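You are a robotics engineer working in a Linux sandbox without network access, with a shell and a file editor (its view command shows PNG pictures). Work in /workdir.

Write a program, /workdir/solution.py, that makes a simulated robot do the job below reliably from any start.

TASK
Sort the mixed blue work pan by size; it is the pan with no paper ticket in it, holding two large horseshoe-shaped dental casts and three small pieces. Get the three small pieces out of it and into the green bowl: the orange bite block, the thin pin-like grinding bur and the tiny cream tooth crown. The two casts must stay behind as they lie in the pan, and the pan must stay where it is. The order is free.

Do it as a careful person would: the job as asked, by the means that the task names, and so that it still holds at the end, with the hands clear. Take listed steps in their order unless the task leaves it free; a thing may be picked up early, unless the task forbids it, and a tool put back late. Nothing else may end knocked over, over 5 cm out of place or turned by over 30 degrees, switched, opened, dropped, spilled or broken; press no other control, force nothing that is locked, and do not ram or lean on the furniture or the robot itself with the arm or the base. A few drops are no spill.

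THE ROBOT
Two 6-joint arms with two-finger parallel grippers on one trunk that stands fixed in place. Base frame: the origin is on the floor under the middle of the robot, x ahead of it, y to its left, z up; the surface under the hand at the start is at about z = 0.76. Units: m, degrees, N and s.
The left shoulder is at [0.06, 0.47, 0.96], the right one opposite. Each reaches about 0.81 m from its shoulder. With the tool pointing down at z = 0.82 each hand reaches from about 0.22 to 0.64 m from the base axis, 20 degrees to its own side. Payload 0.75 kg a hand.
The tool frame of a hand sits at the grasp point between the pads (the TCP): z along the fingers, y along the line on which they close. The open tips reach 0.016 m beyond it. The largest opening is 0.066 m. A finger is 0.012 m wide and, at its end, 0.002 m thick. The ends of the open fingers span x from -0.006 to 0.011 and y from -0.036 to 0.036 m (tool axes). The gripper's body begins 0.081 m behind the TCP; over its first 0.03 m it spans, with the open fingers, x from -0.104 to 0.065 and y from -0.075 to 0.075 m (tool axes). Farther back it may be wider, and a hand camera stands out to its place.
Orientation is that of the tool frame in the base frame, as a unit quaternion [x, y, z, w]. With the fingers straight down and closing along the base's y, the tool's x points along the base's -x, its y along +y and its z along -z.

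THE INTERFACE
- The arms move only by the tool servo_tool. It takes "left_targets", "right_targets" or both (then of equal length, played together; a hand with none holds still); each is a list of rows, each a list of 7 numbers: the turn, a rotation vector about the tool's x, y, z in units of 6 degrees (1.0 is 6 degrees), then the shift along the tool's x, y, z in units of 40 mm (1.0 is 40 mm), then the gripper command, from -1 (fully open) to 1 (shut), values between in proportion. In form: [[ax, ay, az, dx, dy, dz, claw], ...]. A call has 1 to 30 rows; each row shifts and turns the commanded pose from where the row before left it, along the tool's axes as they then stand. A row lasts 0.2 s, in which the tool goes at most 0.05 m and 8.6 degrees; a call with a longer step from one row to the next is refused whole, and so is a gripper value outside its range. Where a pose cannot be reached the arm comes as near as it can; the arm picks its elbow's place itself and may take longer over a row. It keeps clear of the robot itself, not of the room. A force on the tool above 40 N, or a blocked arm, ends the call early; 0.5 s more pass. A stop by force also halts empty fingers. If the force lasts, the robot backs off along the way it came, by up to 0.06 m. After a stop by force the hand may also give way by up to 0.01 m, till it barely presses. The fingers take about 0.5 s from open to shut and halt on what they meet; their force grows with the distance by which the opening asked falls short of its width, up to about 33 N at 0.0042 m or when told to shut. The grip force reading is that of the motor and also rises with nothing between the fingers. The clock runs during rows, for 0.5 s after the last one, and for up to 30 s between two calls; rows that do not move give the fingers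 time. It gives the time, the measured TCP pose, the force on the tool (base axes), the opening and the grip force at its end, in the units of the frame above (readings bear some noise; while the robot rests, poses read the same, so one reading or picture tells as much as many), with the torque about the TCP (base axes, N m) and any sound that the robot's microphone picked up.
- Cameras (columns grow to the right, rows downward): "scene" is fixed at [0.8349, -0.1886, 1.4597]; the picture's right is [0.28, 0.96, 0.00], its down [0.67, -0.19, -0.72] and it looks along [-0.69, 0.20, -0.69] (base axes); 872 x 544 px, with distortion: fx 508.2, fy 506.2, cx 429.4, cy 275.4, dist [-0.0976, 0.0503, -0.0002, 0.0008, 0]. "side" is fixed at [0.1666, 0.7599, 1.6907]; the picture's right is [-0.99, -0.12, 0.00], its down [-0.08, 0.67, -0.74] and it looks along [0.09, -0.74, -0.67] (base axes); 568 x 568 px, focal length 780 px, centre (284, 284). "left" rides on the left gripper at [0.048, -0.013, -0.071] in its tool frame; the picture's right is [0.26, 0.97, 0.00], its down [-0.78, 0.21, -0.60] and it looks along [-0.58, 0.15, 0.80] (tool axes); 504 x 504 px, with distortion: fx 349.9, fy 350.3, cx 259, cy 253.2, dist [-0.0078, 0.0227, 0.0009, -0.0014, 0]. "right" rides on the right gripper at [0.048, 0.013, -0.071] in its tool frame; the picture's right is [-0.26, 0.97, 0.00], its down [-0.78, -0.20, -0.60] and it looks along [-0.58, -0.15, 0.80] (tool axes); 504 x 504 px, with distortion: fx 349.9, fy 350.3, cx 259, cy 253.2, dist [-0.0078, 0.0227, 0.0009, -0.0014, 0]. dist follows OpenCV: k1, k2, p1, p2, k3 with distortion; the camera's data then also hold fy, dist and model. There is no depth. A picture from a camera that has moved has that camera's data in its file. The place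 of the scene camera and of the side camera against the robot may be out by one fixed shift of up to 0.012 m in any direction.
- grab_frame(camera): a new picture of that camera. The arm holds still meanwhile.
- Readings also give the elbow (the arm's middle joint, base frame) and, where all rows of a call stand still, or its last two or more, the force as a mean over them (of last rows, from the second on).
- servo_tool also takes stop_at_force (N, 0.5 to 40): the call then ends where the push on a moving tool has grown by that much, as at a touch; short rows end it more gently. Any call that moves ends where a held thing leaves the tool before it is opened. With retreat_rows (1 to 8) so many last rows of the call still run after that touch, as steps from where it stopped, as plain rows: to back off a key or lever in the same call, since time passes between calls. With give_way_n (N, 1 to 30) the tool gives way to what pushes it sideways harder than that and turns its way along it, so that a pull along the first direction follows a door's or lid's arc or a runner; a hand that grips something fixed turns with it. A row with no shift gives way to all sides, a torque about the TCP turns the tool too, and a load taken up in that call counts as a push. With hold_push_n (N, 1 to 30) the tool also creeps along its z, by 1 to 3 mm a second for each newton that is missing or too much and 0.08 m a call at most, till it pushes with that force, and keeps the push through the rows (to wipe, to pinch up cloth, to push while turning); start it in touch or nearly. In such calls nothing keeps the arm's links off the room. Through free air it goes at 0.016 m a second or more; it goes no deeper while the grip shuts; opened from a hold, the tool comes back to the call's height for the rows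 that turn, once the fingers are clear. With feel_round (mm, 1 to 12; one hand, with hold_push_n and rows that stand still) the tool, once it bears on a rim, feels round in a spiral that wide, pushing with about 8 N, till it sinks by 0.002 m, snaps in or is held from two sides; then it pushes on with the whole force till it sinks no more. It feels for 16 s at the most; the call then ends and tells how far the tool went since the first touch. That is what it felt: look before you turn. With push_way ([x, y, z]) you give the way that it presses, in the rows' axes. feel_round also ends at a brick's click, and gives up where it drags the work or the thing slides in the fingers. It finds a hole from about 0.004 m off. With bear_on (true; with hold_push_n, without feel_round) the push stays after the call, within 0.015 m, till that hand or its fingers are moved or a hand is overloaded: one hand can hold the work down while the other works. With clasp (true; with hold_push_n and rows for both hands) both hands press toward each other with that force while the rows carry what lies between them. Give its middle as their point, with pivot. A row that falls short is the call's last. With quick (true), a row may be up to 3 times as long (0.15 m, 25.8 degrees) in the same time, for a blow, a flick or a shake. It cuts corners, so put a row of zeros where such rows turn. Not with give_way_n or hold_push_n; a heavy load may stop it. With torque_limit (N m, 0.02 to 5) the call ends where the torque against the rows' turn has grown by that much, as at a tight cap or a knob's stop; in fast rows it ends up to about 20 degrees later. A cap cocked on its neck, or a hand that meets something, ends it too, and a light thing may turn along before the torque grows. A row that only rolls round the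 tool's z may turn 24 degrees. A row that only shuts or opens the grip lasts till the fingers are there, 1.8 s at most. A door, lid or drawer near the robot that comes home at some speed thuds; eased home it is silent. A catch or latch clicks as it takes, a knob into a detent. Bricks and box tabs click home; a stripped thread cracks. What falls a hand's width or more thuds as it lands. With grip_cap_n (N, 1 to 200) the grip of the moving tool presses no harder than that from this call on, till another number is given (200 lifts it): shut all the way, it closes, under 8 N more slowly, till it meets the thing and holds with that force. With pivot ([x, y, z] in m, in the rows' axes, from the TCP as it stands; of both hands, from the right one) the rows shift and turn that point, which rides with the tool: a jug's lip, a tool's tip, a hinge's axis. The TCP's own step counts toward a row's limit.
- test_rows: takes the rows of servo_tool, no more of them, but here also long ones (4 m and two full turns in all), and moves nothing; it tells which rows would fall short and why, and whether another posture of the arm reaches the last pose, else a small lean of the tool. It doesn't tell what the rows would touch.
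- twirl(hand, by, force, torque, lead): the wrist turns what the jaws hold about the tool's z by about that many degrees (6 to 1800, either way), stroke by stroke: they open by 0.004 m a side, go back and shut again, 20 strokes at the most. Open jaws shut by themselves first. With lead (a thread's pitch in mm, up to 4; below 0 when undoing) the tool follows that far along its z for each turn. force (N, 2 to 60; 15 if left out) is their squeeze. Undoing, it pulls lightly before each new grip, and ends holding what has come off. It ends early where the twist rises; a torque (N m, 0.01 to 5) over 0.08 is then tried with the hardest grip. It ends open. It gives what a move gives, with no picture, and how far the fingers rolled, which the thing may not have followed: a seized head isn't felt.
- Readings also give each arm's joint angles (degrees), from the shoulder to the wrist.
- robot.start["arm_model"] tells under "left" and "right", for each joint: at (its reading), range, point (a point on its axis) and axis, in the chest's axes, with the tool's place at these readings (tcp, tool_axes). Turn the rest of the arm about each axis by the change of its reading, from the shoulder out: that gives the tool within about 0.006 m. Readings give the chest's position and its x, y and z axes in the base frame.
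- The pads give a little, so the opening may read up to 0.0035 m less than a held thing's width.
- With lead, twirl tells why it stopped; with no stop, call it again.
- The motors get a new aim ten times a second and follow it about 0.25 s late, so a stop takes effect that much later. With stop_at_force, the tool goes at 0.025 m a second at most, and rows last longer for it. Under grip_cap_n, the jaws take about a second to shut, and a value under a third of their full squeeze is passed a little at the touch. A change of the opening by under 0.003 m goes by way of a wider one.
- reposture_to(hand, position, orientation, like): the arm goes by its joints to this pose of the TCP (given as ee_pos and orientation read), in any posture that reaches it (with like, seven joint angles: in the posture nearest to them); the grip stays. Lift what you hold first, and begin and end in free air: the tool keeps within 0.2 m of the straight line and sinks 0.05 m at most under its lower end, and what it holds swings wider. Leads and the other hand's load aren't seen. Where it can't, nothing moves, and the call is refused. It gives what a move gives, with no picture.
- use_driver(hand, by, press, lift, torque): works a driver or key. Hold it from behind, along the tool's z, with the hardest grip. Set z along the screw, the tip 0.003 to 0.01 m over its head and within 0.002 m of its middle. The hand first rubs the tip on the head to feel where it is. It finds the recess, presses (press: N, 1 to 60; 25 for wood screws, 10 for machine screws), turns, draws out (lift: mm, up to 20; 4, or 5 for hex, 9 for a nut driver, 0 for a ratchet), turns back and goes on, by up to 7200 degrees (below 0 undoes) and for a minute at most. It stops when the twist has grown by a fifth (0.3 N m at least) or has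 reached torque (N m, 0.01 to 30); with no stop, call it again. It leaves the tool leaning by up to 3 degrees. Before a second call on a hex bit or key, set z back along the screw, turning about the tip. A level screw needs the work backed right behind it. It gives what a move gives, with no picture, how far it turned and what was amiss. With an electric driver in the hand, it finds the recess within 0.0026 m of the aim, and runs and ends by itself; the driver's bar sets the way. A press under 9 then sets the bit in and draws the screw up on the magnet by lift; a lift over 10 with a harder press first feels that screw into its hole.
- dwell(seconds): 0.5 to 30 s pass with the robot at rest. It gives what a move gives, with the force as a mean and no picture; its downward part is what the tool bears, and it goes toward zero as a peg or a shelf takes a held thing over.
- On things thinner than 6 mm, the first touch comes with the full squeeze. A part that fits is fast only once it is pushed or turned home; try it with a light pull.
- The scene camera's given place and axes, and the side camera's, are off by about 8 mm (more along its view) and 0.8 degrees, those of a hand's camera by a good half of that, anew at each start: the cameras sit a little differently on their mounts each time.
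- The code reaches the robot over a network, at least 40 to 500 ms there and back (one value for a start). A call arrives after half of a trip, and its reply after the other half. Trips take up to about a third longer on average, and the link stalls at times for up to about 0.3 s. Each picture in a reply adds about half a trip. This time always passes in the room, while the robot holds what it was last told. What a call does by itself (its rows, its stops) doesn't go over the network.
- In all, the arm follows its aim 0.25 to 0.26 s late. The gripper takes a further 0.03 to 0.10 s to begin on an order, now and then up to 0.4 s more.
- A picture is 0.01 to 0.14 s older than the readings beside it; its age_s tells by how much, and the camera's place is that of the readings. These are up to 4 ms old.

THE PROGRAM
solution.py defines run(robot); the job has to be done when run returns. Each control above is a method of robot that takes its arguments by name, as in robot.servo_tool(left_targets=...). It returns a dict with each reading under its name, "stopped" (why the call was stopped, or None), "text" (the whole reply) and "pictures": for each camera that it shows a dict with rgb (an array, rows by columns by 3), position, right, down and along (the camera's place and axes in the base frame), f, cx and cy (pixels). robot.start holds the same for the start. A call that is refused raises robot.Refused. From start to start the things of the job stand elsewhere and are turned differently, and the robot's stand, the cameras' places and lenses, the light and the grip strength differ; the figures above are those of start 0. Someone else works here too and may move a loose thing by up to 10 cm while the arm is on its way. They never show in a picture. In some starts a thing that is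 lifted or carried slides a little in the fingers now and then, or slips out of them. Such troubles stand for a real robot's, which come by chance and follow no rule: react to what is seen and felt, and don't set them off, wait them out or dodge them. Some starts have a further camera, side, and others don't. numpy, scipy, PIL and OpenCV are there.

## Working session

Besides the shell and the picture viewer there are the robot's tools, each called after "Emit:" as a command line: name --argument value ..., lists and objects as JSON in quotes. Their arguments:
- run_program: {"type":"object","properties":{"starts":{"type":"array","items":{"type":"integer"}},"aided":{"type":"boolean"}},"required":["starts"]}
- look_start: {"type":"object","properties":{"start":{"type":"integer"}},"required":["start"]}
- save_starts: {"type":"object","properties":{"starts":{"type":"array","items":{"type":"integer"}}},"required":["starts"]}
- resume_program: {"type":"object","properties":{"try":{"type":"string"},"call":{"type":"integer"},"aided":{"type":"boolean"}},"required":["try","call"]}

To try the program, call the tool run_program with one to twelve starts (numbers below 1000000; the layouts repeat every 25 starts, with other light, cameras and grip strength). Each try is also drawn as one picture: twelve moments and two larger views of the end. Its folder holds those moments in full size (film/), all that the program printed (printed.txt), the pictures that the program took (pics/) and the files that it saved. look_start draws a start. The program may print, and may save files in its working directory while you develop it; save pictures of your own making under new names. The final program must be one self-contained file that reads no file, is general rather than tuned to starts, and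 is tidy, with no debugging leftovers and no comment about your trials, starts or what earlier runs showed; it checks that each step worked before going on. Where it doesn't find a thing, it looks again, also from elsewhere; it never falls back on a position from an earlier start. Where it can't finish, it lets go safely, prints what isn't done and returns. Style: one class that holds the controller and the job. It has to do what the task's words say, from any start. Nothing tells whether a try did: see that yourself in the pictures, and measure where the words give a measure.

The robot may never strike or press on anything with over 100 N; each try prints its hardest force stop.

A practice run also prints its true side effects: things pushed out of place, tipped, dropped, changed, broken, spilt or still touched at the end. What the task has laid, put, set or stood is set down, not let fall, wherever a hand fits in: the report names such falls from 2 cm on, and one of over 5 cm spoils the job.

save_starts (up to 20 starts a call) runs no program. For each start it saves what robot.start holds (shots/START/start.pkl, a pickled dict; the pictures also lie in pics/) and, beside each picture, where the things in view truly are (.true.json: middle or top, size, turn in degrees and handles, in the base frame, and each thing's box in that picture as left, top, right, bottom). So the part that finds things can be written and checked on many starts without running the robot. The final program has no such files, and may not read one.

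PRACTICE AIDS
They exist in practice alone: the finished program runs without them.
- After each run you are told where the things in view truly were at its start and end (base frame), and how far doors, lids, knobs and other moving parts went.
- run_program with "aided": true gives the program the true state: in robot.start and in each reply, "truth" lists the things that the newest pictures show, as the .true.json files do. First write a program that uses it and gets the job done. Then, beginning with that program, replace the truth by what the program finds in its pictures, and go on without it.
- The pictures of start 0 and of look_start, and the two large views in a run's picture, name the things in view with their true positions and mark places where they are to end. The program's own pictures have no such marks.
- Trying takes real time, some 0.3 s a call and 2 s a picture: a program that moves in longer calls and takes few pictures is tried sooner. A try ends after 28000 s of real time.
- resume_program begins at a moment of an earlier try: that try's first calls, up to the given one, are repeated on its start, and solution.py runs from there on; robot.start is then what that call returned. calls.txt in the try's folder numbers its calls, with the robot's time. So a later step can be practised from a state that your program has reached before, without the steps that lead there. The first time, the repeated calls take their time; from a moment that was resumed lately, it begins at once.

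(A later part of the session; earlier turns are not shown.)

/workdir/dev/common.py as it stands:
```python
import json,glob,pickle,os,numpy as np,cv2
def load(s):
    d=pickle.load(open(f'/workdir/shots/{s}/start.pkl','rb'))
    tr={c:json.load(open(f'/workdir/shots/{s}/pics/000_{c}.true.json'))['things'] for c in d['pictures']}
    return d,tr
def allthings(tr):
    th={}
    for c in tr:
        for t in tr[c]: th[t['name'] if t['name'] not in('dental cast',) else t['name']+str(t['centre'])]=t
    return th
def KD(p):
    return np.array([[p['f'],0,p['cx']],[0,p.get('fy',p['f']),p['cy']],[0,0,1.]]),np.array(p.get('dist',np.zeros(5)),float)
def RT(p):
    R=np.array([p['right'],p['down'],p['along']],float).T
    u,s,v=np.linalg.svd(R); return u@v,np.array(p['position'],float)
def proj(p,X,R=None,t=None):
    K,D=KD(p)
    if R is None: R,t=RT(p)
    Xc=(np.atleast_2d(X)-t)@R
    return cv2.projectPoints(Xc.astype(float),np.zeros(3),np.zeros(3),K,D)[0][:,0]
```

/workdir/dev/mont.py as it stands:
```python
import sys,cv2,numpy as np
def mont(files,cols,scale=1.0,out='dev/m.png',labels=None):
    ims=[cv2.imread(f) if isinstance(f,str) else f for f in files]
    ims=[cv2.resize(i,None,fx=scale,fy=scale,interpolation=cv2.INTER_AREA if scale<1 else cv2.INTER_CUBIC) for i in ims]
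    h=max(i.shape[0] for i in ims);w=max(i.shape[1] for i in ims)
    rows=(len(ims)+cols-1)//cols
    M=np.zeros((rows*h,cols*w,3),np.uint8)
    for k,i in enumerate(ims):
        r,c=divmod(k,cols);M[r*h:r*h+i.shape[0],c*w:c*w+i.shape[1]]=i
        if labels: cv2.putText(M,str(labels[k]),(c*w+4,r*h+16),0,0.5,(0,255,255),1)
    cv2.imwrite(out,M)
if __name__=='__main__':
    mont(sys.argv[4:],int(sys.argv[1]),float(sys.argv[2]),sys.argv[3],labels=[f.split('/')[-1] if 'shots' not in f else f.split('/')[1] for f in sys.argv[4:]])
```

View /workdir/dev/m1.png

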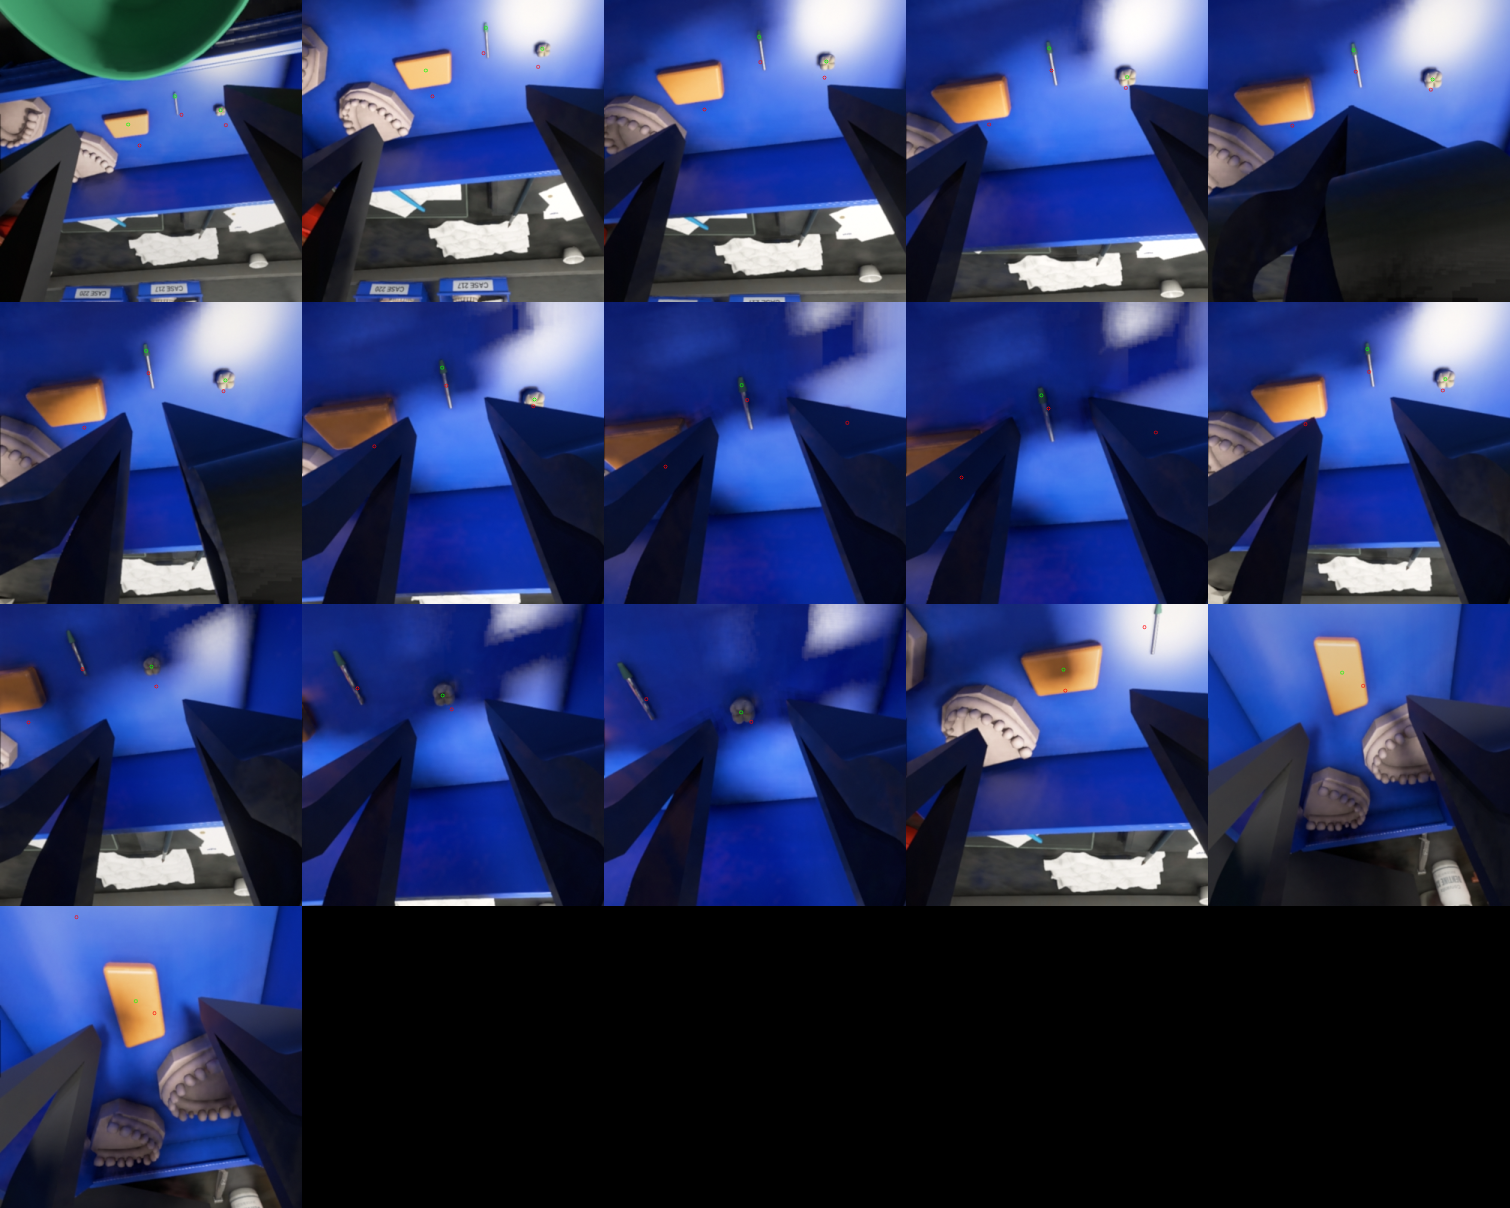

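```bash
cd /workdir
cat > dev/geo.py <<'E'
import numpy as np,cv2
from scipy.spatial.transform import Rotation as Ro
def rot(v): return cv2.Rodrigues(np.asarray(v,float))[0]
def project(pic,R,t,X):
    c=(X-t)@R; z=np.maximum(c[...,2],1e-3); x=c[...,0]/z; y=c[...,1]/z
    k1,k2,p1,p2,k3=pic.get('dist',np.zeros(5)); r=np.minimum(x*x+y*y,2.0); k=1+r*(k1+r*(k2+r*k3))
    return np.stack([pic['f']*(x*k+2*p1*x*y+p2*(r+2*x*x))+pic['cx'],pic.get('fy',pic['f'])*(y*k+p1*(r+2*y*y)+2*p2*x*y)+pic['cy']],-1)
def rays(pic,uv):
    K=np.array([[pic['f'],0,pic['cx']],[0,pic.get('fy',pic['f']),pic['cy']],[0,0,1.]])
    n=cv2.undistortPoints(np.asarray(uv,float).reshape(-1,1,2),K,np.asarray(pic.get('dist',np.zeros(5)),float))[:,0]
    return np.c_[n,np.ones(len(n))]
def sample(im,uv):
    return cv2.remap(im,uv[...,0].astype(np.float32),uv[...,1].astype(np.float32),cv2.INTER_LINEAR,borderMode=cv2.BORDER_CONSTANT,borderValue=(np.nan,)*3)
def seg(a,b,step):
    a=np.array(a,float);b=np.array(b,float);n=max(2,int(np.linalg.norm(b-a)/step));s=(np.arange(n)+.5)/n
    return a+s[:,None]*(b-a),np.tile((b-a)/np.linalg.norm(b-a),(n,1))
E
cat > dev/a6.py <<'E'
import sys,pickle; sys.path.insert(0,'dev')
from common import load,allthings,RT
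from geo import *
from mont import mont
from scipy.optimize import least_squares
# hand-picked corners in the crops -> triangulate pan geometry
def cropinfo(s,c,sc,m=12):
    d,tr=load(s); b=[t for t in tr[c] if t['name']=='blue work pan'][0]['box']; im=d['pictures'][c]['rgb']
    y0,x0=max(0,b[1]-m),max(0,b[0]-m); im=im[y0:b[3]+m,x0:b[2]+m]; return d['pictures'][c],allthings(tr),np.array([x0,y0]),sc/max(im.shape[:2])
names=['wl','yb','ys','hf','yf','wf','wb','wi','yi','H']
g0=np.array([.0775,.165,-.10,.04,-.165,.0775,.072,.07,.162,.075])
def pts(g):
    wl,yb,ys,hf,yf,wf,wb,wi,yi,H=g
    return dict(rimN=(-wl,yb,H),rimF=(wl,yb,H),slN=(-wl,ys,H),slF=(wl,ys,H),lipN=(-wf,yf,hf),lipF=(wf,yf,hf),baseF=(wb,yb,0),baseN=(-wb,yb,0),floorN=(-wi,yi,.003),
     crown=(0,.1,.009),bur=(-.013,.055,.0045),block=(0.001,0,.011))
obs=[((7,'scene',700),(0,0),dict(rimN=(663,80),rimF=(671,317),slN=(229,30),slF=(168,250),lipN=(120,61),lipF=(30,274),baseF=(645,395),floorN=(637,165),crown=(532,248),bur=(455,224))),
((8,'scene',560),(700,0),dict(rimN=(1065,411),rimF=(732,349),slN=(1203,74),slF=(935,41),lipN=(1231,62),lipF=(986,31),baseF=(765,451),baseN=(1066,516),crown=(958,376),bur=(1012,326))),
((16,'scene',560),(0,546),dict(rimN=(358,569),rimF=(536,675),slN=(105,763),slF=(293,912),lipN=(25,866),lipF=(208,1035),baseF=(518,745),floorN=(357,641),crown=(381,726),bur=(327,755)))]
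D=[]
for a,o,P in obs:
    p,th,xy,k=cropinfo(*a); D.append((p,th['blue work pan'],{n:(np.array(u)-o+.5)/k-.5+xy for n,u in P.items()}))
def f(x):
    M=pts(x[:10]); r=[(x[:10]-g0)/.02,[(x[9]-.075)/.001]]
    for i,(p,pan,U) in enumerate(D):
        e=x[10+6*i:16+6*i];R,t=RT(p);X=np.array([M[n] for n in U])@rot([0,0,np.radians(pan['yaw'])]).T+[*pan['centre'][:2],.76]
        r+=[(project(p,rot(e[:3])@R,t+e[3:],X)-np.array(list(U.values()))).ravel()/.6,e[:3]/.01,e[3:]/.008]
    return np.concatenate(r)
o=least_squares(f,np.r_[g0,np.zeros(18)]);print(dict(zip(names,np.round(o.x[:10],4).tolist())),np.round(np.abs(o.fun).max(),1))
E
python3 dev/a6.py
```

```text
{'wl': 0.0812, 'yb': 0.1649, 'ys': -0.0935, 'hf': 0.0329, 'yf': -0.1692, 'wf': 0.0823, 'wb': 0.0793, 'wi': 0.0746, 'yi': 0.163, 'H': 0.075} 4.6
```

```bash
cd /workdir; cat >> dev/geo.py <<'E'
PAN=dict(wl=.081,yb=.165,ys=-.0935,hf=.033,yf=-.169,wb=.078,wi=.0746,yi=.163,yi2=-.162,H=.075)
def pan_edges(g):
    wl,yb,ys,hf,yf,wb,wi,yi,yi2,H=(g[k] for k in('wl','yb','ys','hf','yf','wb','wi','yi','yi2','H'))
    E=[]
    for s in(-1,1):
        E+=[((s*wl,ys,H),(s*wl,yb,H),'rim'),((s*wb,ys,H),(s*wb,-.165,hf),'slope'),((s*wb,-.165,0),(s*wb,yb,0),'base'),((s*wb,yb,0),(s*wb,yb,H),'post'),((s*wi,yi2,.003),(s*wi,yi,.003),'floor')]
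    E+=[((-wl,yb,H),(wl,yb,H),'end'),((-wl,yf,hf),(wl,yf,hf),'lip'),((-wb,yb,0),(wb,yb,0),'base2'),((-wb,-.165,0),(wb,-.165,0),'base3'),((-wi,yi,.003),(wi,yi,.003),'floor2')]
    return E
def pan_top(y,g=PAN): return np.interp(y,[-.165,g['ys']],[g['hf'],g['H']])
def pan_hit(o,d,g=PAN,w=None):
    """distance along rays d from o (pan frame) to the first wall / floor"""
    best=np.full(len(d),np.inf);wb=w or g['wb']+.0015
    for ax,v in((0,wb),(0,-wb),(1,g['yb']),(1,-.167),(2,.003)):
        with np.errstate(all='ignore'): s=(v-o[ax])/d[:,ax]
        p=o+s[:,None]*d
        ok=(s>0)&(np.abs(p[:,0])<wb+1e-6)&(p[:,1]<g['yb']+1e-6)&(p[:,1]>-.167-1e-6)&(p[:,2]>0)&(p[:,2]<pan_top(p[:,1],g))
        best=np.where(ok&(s<best),s,best)
    return best
def feats(rgb):
    f=cv2.GaussianBlur(rgb.astype(np.float32),(0,0),0.7);R,G,B=f[...,0],f[...,1],f[...,2]
    blue=np.clip(((B-np.maximum(R,G))-0.1*B)/(B+40)/0.25,0,1)
    green=np.clip((G-np.maximum(R,B))/(G+30)/0.15,0,1)
    return dict(blue=blue.astype(np.float32),green=green.astype(np.float32),f=f)
def step_search(img,uv,n,rad,thr,w=3,signed=True):
    """img falls from inside to outside along +n"""
    s=np.arange(-rad-w,rad+w+1);P=sample(img,uv[:,None]+s[None,:,None]*n[:,None])
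    k=np.r_[np.ones(w),0,-np.ones(w)]/w
    r=sum(k[i]*P[:,i:i+2*rad+1] for i in range(2*w+1))
    r=np.nan_to_num(r if signed else (np.linalg.norm(r,axis=-1)),nan=0)
    j=np.clip((r*(1-.3*(s[w:-w]/rad)**2)).argmax(1),1,2*rad-1);i=np.arange(len(uv));a,b,c=r[i,j-1],r[i,j],r[i,j+1]
    off=np.clip(.5*(a-c)/np.minimum(a-2*b+c,-1e-6),-1,1)
    return j-rad+off,b>thr
def pan_matches(pic,F,R,t,pan,rad,g=PAN,step=.008,inner=False):
    Rp=rot([0,0,pan[2]]);tp=np.array([pan[0],pan[1],.76]);Rl=Rp.T@R;tl=Rp.T@(t-tp)
    E=pan_edges(g);S=[seg(a,b,step) for a,b,_ in E];X=np.vstack([s[0] for s in S]);T=np.vstack([s[1] for s in S])
    eid=np.concatenate([np.full(len(s[0]),i) for i,s in enumerate(S)]);fl=np.array([E[i][2].startswith('floor') for i in eid])
    uv=project(pic,Rl,tl,X);d=project(pic,Rl,tl,X+1e-3*T)-uv;n=np.c_[-d[:,1],d[:,0]]/(np.linalg.norm(d,axis=1)[:,None]+1e-9)
    h,w=pic['rgb'].shape[:2];ok=((X-tl)@Rl[:,2]>.03)&(uv[:,0]>3)&(uv[:,0]<w-4)&(uv[:,1]>3)&(uv[:,1]<h-4)
    v=X-tl;N=np.cross(v,T);N/=np.linalg.norm(N,axis=1)[:,None];N*=np.sign(((project(pic,Rl,tl,X+1e-3*N)-uv)*n).sum(1))[:,None]
    a=np.isfinite(pan_hit(tl,v+.005*N,g));b=np.isfinite(pan_hit(tl,v-.005*N,g))
    sil=ok&(a!=b)&~fl;n=np.where((a&~fl)[:,None],-n,n)
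    vis=ok&fl&(pan_hit(tl,v+[0,0,-.004],g,g['wi']+.0005)>.9)&inner
    off=np.zeros(len(X));good=np.zeros(len(X),bool)
    if sil.any(): off[sil],good[sil]=step_search(F['blue'],uv[sil],n[sil],rad,.35)
    if vis.any(): off[vis],good[vis]=step_search(F['f'],uv[vis],n[vis],rad,8,signed=False)
    return X[good],T[good],(uv+off[:,None]*n)[good],n[good],eid[good]
E
cat > dev/a7.py <<'E'
import sys,pickle; sys.path.insert(0,'dev')
from common import load,allthings,RT
from geo import *
from mont import mont
from scipy.optimize import least_squares
def fit(p,F,pan,sr,st,rads,g=PAN,e=None):
    R,t=RT(p);e=np.zeros(6) if e is None else e;Rp=rot([0,0,pan[2]]);tp=np.array([pan[0],pan[1],.76])
    for rad in rads:
        X,T,U,n,eid=pan_matches(p,F,rot(e[:3])@R,t+e[3:],pan,rad,g,inner=rad<7)
        W=X@Rp.T+tp;res=lambda e:((project(p,rot(e[:3])@R,t+e[3:],W)-U)*n).sum(1)
        for _ in range(5):
            r=res(e);J=np.array([(res(e+1e-5*d)-r)/1e-5 for d in np.eye(6)]).T;sg=max(.7,rad/4);w=1/(1+(r/sg)**2)/sg**2/3
            P=np.diag(1/np.r_[[sr]*3,[st]*3]**2);e=e-np.linalg.solve(J.T@(J*w[:,None])+P,J.T@(w*r)+P@e)
    return e,(X,T,U,n,eid),res(e)
if __name__=='__main__':
    g=dict(PAN);keys=list(g)
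    for it in range(3):
        ims=[];Hs=np.zeros((len(keys),)*2);bs=np.zeros(len(keys));RR={}
        for s in range(40):
            d,tr=load(s);th=allthings(tr)['blue work pan'];pan=[*th['centre'][:2],np.radians(th['yaw'])]
            for c in('scene','side'):
                p=d['pictures'][c];F=feats(p['rgb']);e,(X,T,U,n,eid),r=fit(p,F,pan,.01,.007,(20,12,6,4),g)
                if len(X)<50:continue
                R,t=RT(p);Rp=rot([0,0,pan[2]]);tp=np.array([pan[0],pan[1],.76]);E0=pan_edges(g)
                A=np.array([E0[i][0] for i in eid]);B=np.array([E0[i][1] for i in eid]);lam=np.linalg.norm(X-A,axis=1)/np.linalg.norm(B-A,axis=1)
                def res(v):
                    E=pan_edges(dict(zip(keys,v[6:])));A=np.array([E[i][0] for i in eid]);B=np.array([E[i][1] for i in eid])
                    return ((project(p,rot(v[:3])@R,t+v[3:6],(A+lam[:,None]*(B-A))@Rp.T+tp)-U)*n).sum(1)
                v=np.r_[e,[g[k] for k in keys]];J=np.array([(res(v+1e-5*q)-r)/1e-5 for q in np.eye(len(v))]).T;w=1/(1+(r/.7)**2)/.5/3
                H=J.T@(J*w[:,None]);b=J.T@(w*r);P=1/np.r_[[.01]*3,[.007]*3]**2;H[:6,:6]+=np.diag(P);b[:6]+=P*e
                K=H[6:,:6]@np.linalg.inv(H[:6,:6]);Hs+=H[6:,6:]-K@H[:6,6:];bs+=b[6:]-K@b[:6]
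                for i,x in zip(eid,r):RR.setdefault(E0[i][2],[]).append(x)
                if s in(0,2,4,7,8,16) :
                    im=cv2.resize(p['rgb'][:,:,::-1],None,fx=2,fy=2);m=U.mean(0)*2
                    for u,x in zip(U,r):cv2.circle(im,tuple(int(a) for a in u*2+1),1,(0,255,0) if abs(x)<1 else (0,0,255),-1)
                    ims.append(cv2.warpAffine(im,np.float32([[1,0,290-m[0]],[0,1,200-m[1]]]),(580,400)))
        P=np.eye(len(keys))/.003**2;P[-1,-1]=1/.0003**2;dv=-np.linalg.solve(Hs+P,bs+P@np.array([g[k]-PAN[k] for k in keys]))
        g={k:round(float(g[k]+x),4) for k,x in zip(keys,dv)};print(g)
    print({k:(len(v),round(float(np.median(v)),2),round(float(np.mean(np.abs(v)<1)),2)) for k,v in RR.items()})
    mont(ims[:9],3,1,'dev/m1.png')
E
python3 dev/a7.py
```

```text
{'wl': 0.0816, 'yb': 0.1682, 'ys': -0.0931, 'hf': 0.0338, 'yf': -0.1693, 'wb': 0.0784, 'wi': 0.0754, 'yi': 0.1662, 'yi2': -0.1616, 'H': 0.0758}
{'wl': 0.0818, 'yb': 0.1689, 'ys': -0.0936, 'hf': 0.0342, 'yf': -0.1693, 'wb': 0.0783, 'wi': 0.0757, 'yi': 0.1671, 'yi2': -0.1618, 'H': 0.076}
{'wl': 0.082, 'yb': 0.169, 'ys': -0.0943, 'hf': 0.0346, 'yf': -0.1692, 'wb': 0.0781, 'wi': 0.0759, 'yi': 0.1674, 'yi2': -0.1619, 'H': 0.076}
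{'rim': (2437, -0.06, 0.26), 'slope': (862, -0.09, 0.66), 'post': (767, -0.41, 0.63), 'floor': (6356, -0.33, 0.51), 'base': (2591, 0.38, 0.6), 'end': (1197, -0.04, 0.82), 'lip': (1115, 0.01, 0.93), 'base3': (461, -0.48, 0.34), 'floor2': (1389, -0.11, 0.34), 'base2': (404, 0.56, 0.69)}
```

View /workdir/dev/m1.png

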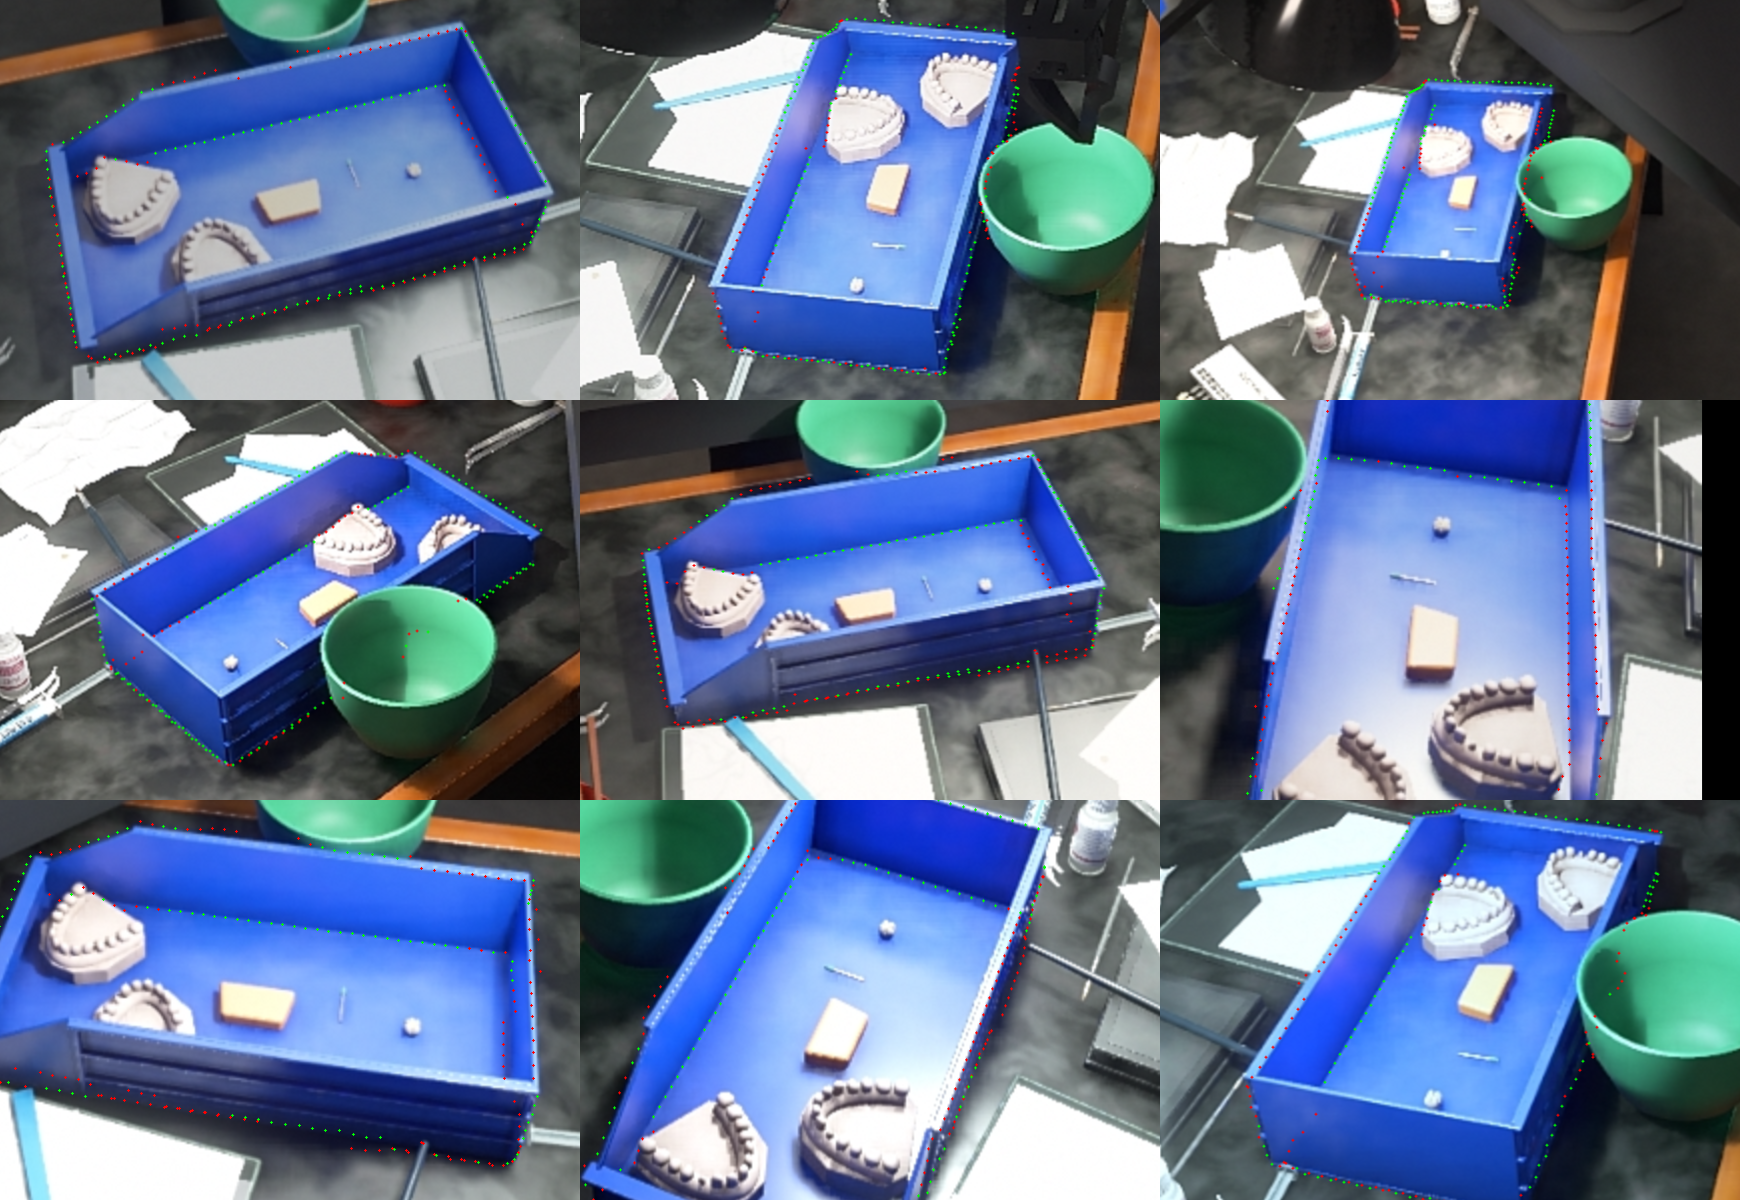

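```bash
cd /workdir; python3 - <<'E'
s=open('dev/geo.py').read()
s=s.replace("return dict(blue=blue.astype(np.float32),","return dict(lin=np.maximum(B-(R+G)/2,0)*(G<B+5),blue=blue.astype(np.float32),")
s=s.replace("""    if sil.any(): off[sil],good[sil]=step_search(F['blue'],uv[sil],n[sil],rad,.35)
""","""    if sil.any():
        o,good[sil]=step_search(F['blue'],uv[sil],n[sil],rad,.35);o2,g2=step_search(F['lin'],uv[sil]+o[:,None]*n[sil],n[sil],4,12,w=2);off[sil]=o+o2;good[sil]&=g2&(np.abs(o2)<3.5)
""")
open('dev/geo.py','w').write(s)
E
python3 dev/a7.py
```

```text
{'wl': 0.0816, 'yb': 0.166, 'ys': -0.0932, 'hf': 0.0332, 'yf': -0.1692, 'wb': 0.0779, 'wi': 0.0746, 'yi': 0.164, 'yi2': -0.1617, 'H': 0.0751}
{'wl': 0.0821, 'yb': 0.1664, 'ys': -0.0935, 'hf': 0.0333, 'yf': -0.1692, 'wb': 0.0778, 'wi': 0.0746, 'yi': 0.1644, 'yi2': -0.1616, 'H': 0.075}
{'wl': 0.0824, 'yb': 0.1666, 'ys': -0.0937, 'hf': 0.0333, 'yf': -0.1692, 'wb': 0.0777, 'wi': 0.0746, 'yi': 0.1646, 'yi2': -0.1618, 'H': 0.0749}
{'rim': (2380, -0.06, 0.6), 'slope': (845, 0.21, 0.76), 'post': (755, -1.22, 0.34), 'floor': (6198, -0.17, 0.49), 'base': (2396, 0.2, 0.82), 'end': (1172, 0.08, 0.85), 'lip': (1093, -0.03, 0.99), 'base3': (342, -0.27, 0.38), 'floor2': (1396, -0.1, 0.31), 'base2': (402, 0.42, 0.76)}
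```

```bash
cd /workdir; sed -i "s/^PAN=.*/PAN=dict(wl=.082,yb=.166,ys=-.0937,hf=.0333,yf=-.169,wb=.0777,wi=.0746,yi=.1635,yi2=-.162,H=.075)/" dev/geo.py
cat > dev/a8.py <<'E'
import sys,pickle; sys.path.insert(0,'dev')
from common import load,RT
from geo import *
from mont import mont
def handpics(run):
    L=pickle.load(open(run+'/log.pkl','rb'));last=L[0]['o']
    for i,e in enumerate(L):
        if 'time_s' in e['o']: last=e['o']
        for c,p in e['o'].get('pictures',{}).items():
            if c in('left','right'): yield i,e['tag'],c,p,last
def mount(p,o,h):
    R=Ro.from_quat(o[h+'_orientation']).as_matrix();Rc,t=RT(p);return R.T@Rc,R.T@(t-o[h+'_ee_pos'])
if __name__=='__main__':
    ims=[]
    for run,tags in(('runs/004_start26',('bb81r','bur805','g.5')),('runs/004_start2',('bur83','bur805','shut'))):
        for i,tag,h,p,o in handpics(run):
            if i==0: print(run,h,mount(p,o,h)[1].round(4))
            if tag not in tags:continue
            R,t=mount(p,o,h);w=o[h+'_grip_width'];im=cv2.resize((255*(p['rgb'][:,:,::-1]/255.)**.55).astype(np.uint8),None,fx=1.25,fy=1.25);print(tag,t.round(4))
            for s in(-1,1):
                X=np.array([(0.028,s*(w/2+.022),-.035),(.006,s*(w/2+.002),.016),(.006,s*w/2,.016),(-.006,s*w/2,.016),(-.028,s*(w/2+.004),-.04)])
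                cv2.polylines(im,[(project(p,R,t,X)*1.25).round().astype(np.int32)],False,(0,255,255),1)
            ims.append(im[130:560])
    mont(ims,3,1,'dev/m1.png')
E
python3 dev/a8.py
```

```text
runs/004_start26 right [ 0.0476  0.0129 -0.0702]
runs/004_start26 left [ 0.0472 -0.0125 -0.0719]
g.5 [ 0.0472 -0.0127 -0.0718]
bur805 [ 0.0469 -0.0125 -0.0718]
bb81r [ 0.0482 -0.0118 -0.0719]
runs/004_start2 right [ 0.0484  0.0128 -0.0705]
runs/004_start2 left [ 0.0483 -0.0115 -0.072 ]
bur83 [ 0.0485  0.0128 -0.0703]
shut [ 0.0483  0.013  -0.0707]
bur805 [ 0.0481  0.0129 -0.0706]
```

View /workdir/dev/m1.png

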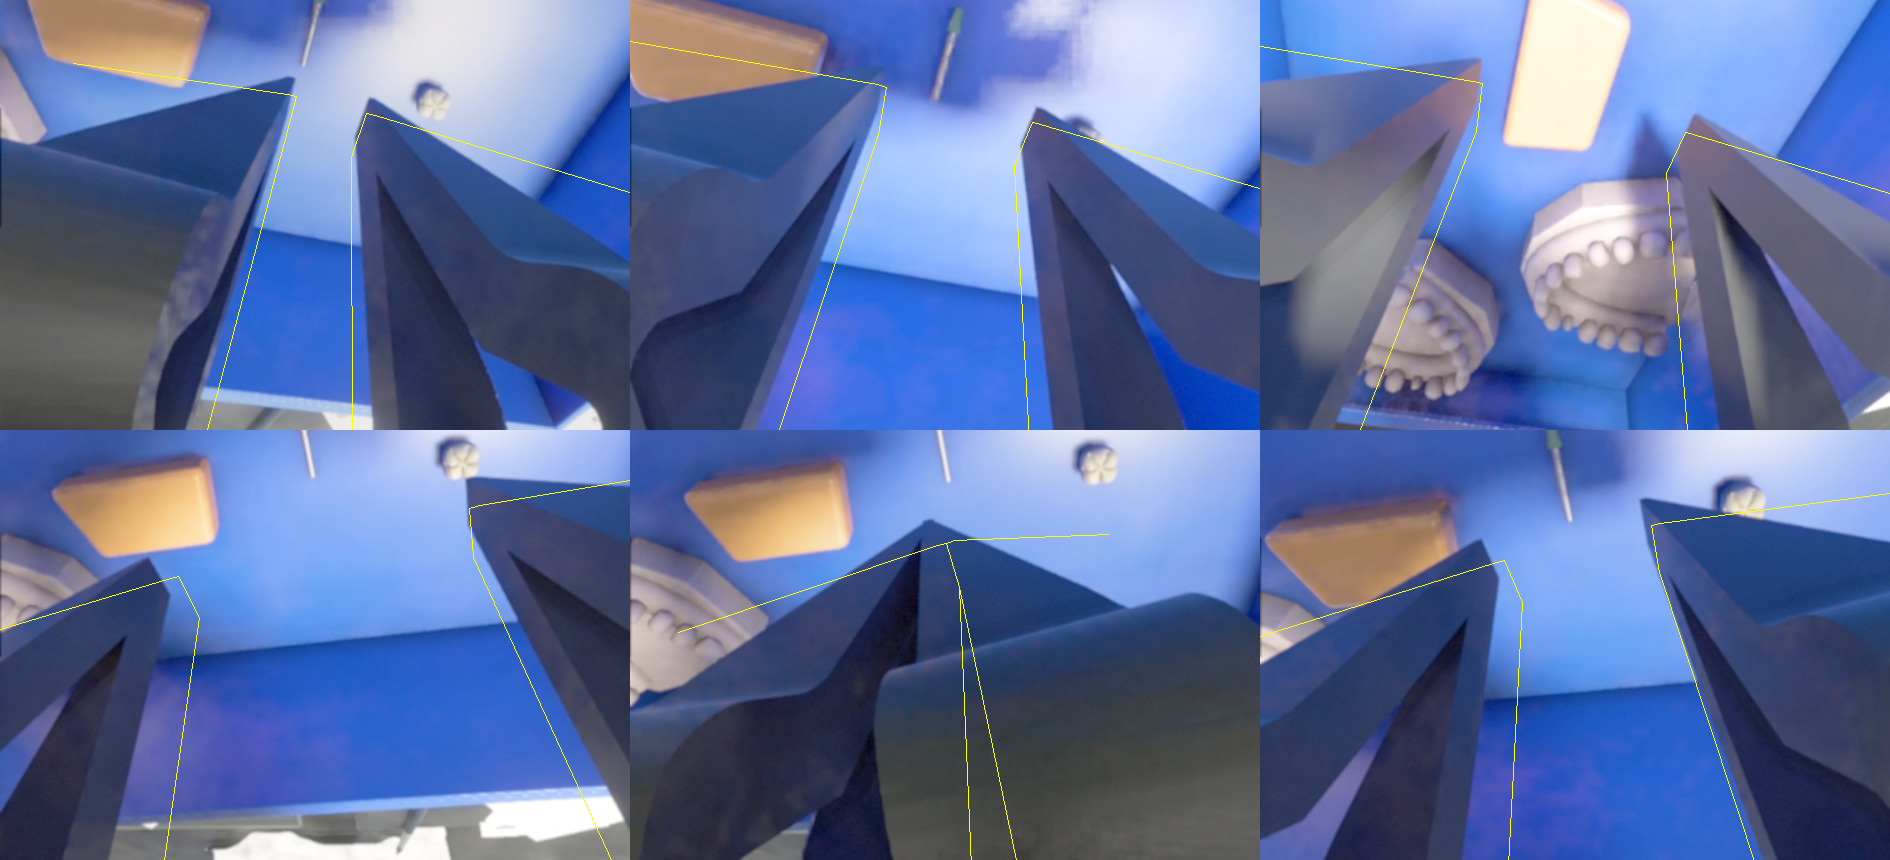

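```bash
cd /workdir; cat >> dev/geo.py <<'E'
MOUNT={}
for _h,_s in(('left',-1),('right',1)):
    _R=Ro.from_matrix(np.array([[-.256*_s,.967,0],[-.776,-.205*_s,-.597],[-.577,-.153*_s,.802]]).T).as_matrix()
    MOUNT[_h]=(_R,np.array([.048,.0127*_s,-.071]))
FING=np.array([(0.021,.024,-.035),(.009,.0015,.016),(.009,0.,.016),(-.003,0.,.016),(-.024,.006,-.04)])
def finger_pts(w,G=FING):
    X=[];T=[];N=[]
    for s in(-1,1):
        P=G*[1,s,1]+[0,s*w/2,0];mid=(P[0]+P[4]+P[2])/3
        for a,b,l in((P[1],P[0],np.linspace(.04,.6,14)),(P[2],P[3],np.linspace(.2,.8,5)),(P[3],P[4],np.linspace(.05,.55,12))):
            X+=[a+l[:,None]*(b-a)];T+=[np.tile((b-a)/np.linalg.norm(b-a),(len(l),1))];N+=[np.tile(mid,(len(l),1))]
    return np.vstack(X),np.vstack(T),np.vstack(N)
def finger_matches(pic,F,R,t,w,rad,G=FING):
    X,T,M=finger_pts(w,G);uv=project(pic,R,t,X);d=project(pic,R,t,X+1e-3*T)-uv;n=np.c_[-d[:,1],d[:,0]]/np.linalg.norm(d,axis=1)[:,None]
    n*=np.sign(((uv-project(pic,R,t,M))*n).sum(1))[:,None]
    V=F['f'].max(2)
    o,good=step_search(-np.log(V+25),uv,n,rad,.3);o2,g2=step_search(-V,uv+o[:,None]*n,n,3,12,w=2);U=uv+(o+o2)[:,None]*n
    good&=g2&(sample(V,(U-4*n)[None])[0]<125)
    return good,U,n
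E
cat > dev/a9.py <<'E'
import sys,pickle,glob; sys.path.insert(0,'dev')
from common import load,RT
from geo import *
from mont import mont
from a8 import handpics
np.set_printoptions(precision=2,suppress=True,linewidth=200)
groups={}
for run in sys.argv[1:]:
    for i,tag,h,p,o in handpics(run):
        if o[h+'_grip_width']>.012: groups.setdefault((run,h),[]).append((p,feats(p['rgb']),o[h+'_grip_width']))
groups={k:v[:14] for k,v in groups.items() if len(v)>3}
for s in range(40):
    d,_=load(s)
    for h in('left','right'): groups[(s,h)]=[(d['pictures'][h],feats(d['pictures'][h]['rgb']),d[h+'_grip_width'])]
def shape(v):
    G=FING.copy();G[0,:2]+=v[0:2];G[1,[0,1]]+=v[2:4];G[2,0]+=v[2];G[3,0]+=v[4];G[2:4,1]+=v[5];G[4,:2]+=v[6:8];G[1:4,2]+=v[8];return G
v=np.zeros(9);E={k:np.zeros(6) for k in groups};P=1/np.r_[[.0046]*3,[.0026]*3]**2
for rad in(30,30,20,14,10,6,4,4,4):
    Hs=np.zeros((9,9));bs=np.zeros(9);allr=[]
    for k,pics in groups.items():
        R0,t0=MOUNT[k[1]];e=E[k]
        Ms=[finger_matches(p,F,rot(e[:3])@R0,t0+e[3:],w,rad,shape(v)) for p,F,w in pics]
        def res(x): return np.concatenate([((project(p,rot(x[:3])@R0,t0+x[3:6],finger_pts(w,shape(x[6:]))[0])-U)*n).sum(1)[g] for (p,F,w),(g,U,n) in zip(pics,Ms)])
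        for _ in range(3):
            x=np.r_[e,v];r=res(x);J=np.array([(res(x+1e-5*q)-r)/1e-5 for q in np.eye(15)]).T;sg=max(.7,rad/4);W=1/(1+(r/sg)**2)/sg**2/3
            H=J.T@(J*W[:,None]);b=J.T@(W*r);H[:6,:6]+=np.diag(P);b[:6]+=P*e;e=e-np.linalg.solve(H[:6,:6],b[:6])
        E[k]=e
        if len(r)>25: K=H[6:,:6]@np.linalg.inv(H[:6,:6]);Hs+=H[6:,6:]-K@H[:6,6:];bs+=b[6:]-K@b[:6];allr+=list(r)
    Pv=np.eye(9)/.004**2;v=v-np.linalg.solve(Hs+Pv,bs+Pv@v);print(rad,len(allr),np.median(np.abs(allr)).round(2),v*1e3)
print((shape(v)*1e3));A=np.array(list(E.values()));print('sd',np.degrees(A[:,:3].std(0)),A[:,3:].std(0)*1e3)
for h in('left','right'): print(h,np.mean([e for k,e in E.items() if k[1]==h],0)*1e3)
for k in list(groups)[:len(sys.argv)-1]: print(k,np.degrees(E[k][:3]),E[k][3:]*1e3)
E
python3 dev/a9.py runs/004_start26 runs/004_start2 runs/004_start5
```

```text
30 6107 2.6 [-1.55 -0.22 -0.48  0.31  0.76  0.18 -0.84  0.72  0.27]
30 6325 1.2 [-1.79 -1.04 -0.05 -1.    1.44  0.15  0.44  0.29  0.17]
20 6190 0.71 [-2.01 -0.47 -0.03 -0.5   1.73  0.07  1.68 -0.04 -0.27]
14 6052 0.46 [-2.14 -0.14 -0.04 -0.14  1.89  0.    2.17 -0.26 -0.58]
10 5914 0.33 [-2.19  0.   -0.08 -0.01  1.91 -0.03  2.69 -0.51 -0.61]
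6 5812 0.21 [-2.21 -0.09 -0.15  0.18  1.92 -0.07  3.09 -0.69 -0.74]
4 5734 0.16 [-2.18 -0.19 -0.18  0.29  1.93 -0.08  3.18 -0.71 -0.77]
4 5721 0.16 [-2.18 -0.19 -0.17  0.3   1.95 -0.08  3.22 -0.72 -0.82]
4 5718 0.16 [-2.17 -0.21 -0.17  0.31  1.95 -0.09  3.21 -0.72 -0.82]
[[ 18.83  23.79 -35.  ]
 [  8.83   1.81  15.18]
 [  8.83  -0.09  15.18]
 [ -1.05  -0.09  15.18]
 [-20.79   5.28 -40.  ]]
sd [0.12 0.09 0.17] [3.82 2.51 3.32]
left [-0.04  0.02 -0.87  0.24  0.57  0.1 ]
right [ 0.43 -0.06 -0.42 -0.38 -0.32 -0.09]
('runs/004_start26', 'left') [-0.47 -0.35 -0.3 ] [-2.39  0.34  0.9 ]
('runs/004_start2', 'right') [ 0.05 -0.39 -0.02] [-4.4   1.8   4.72]
('runs/004_start5', 'left') [ 0.25  0.3  -0.1 ] [ 4.8  -0.91  1.61]
```

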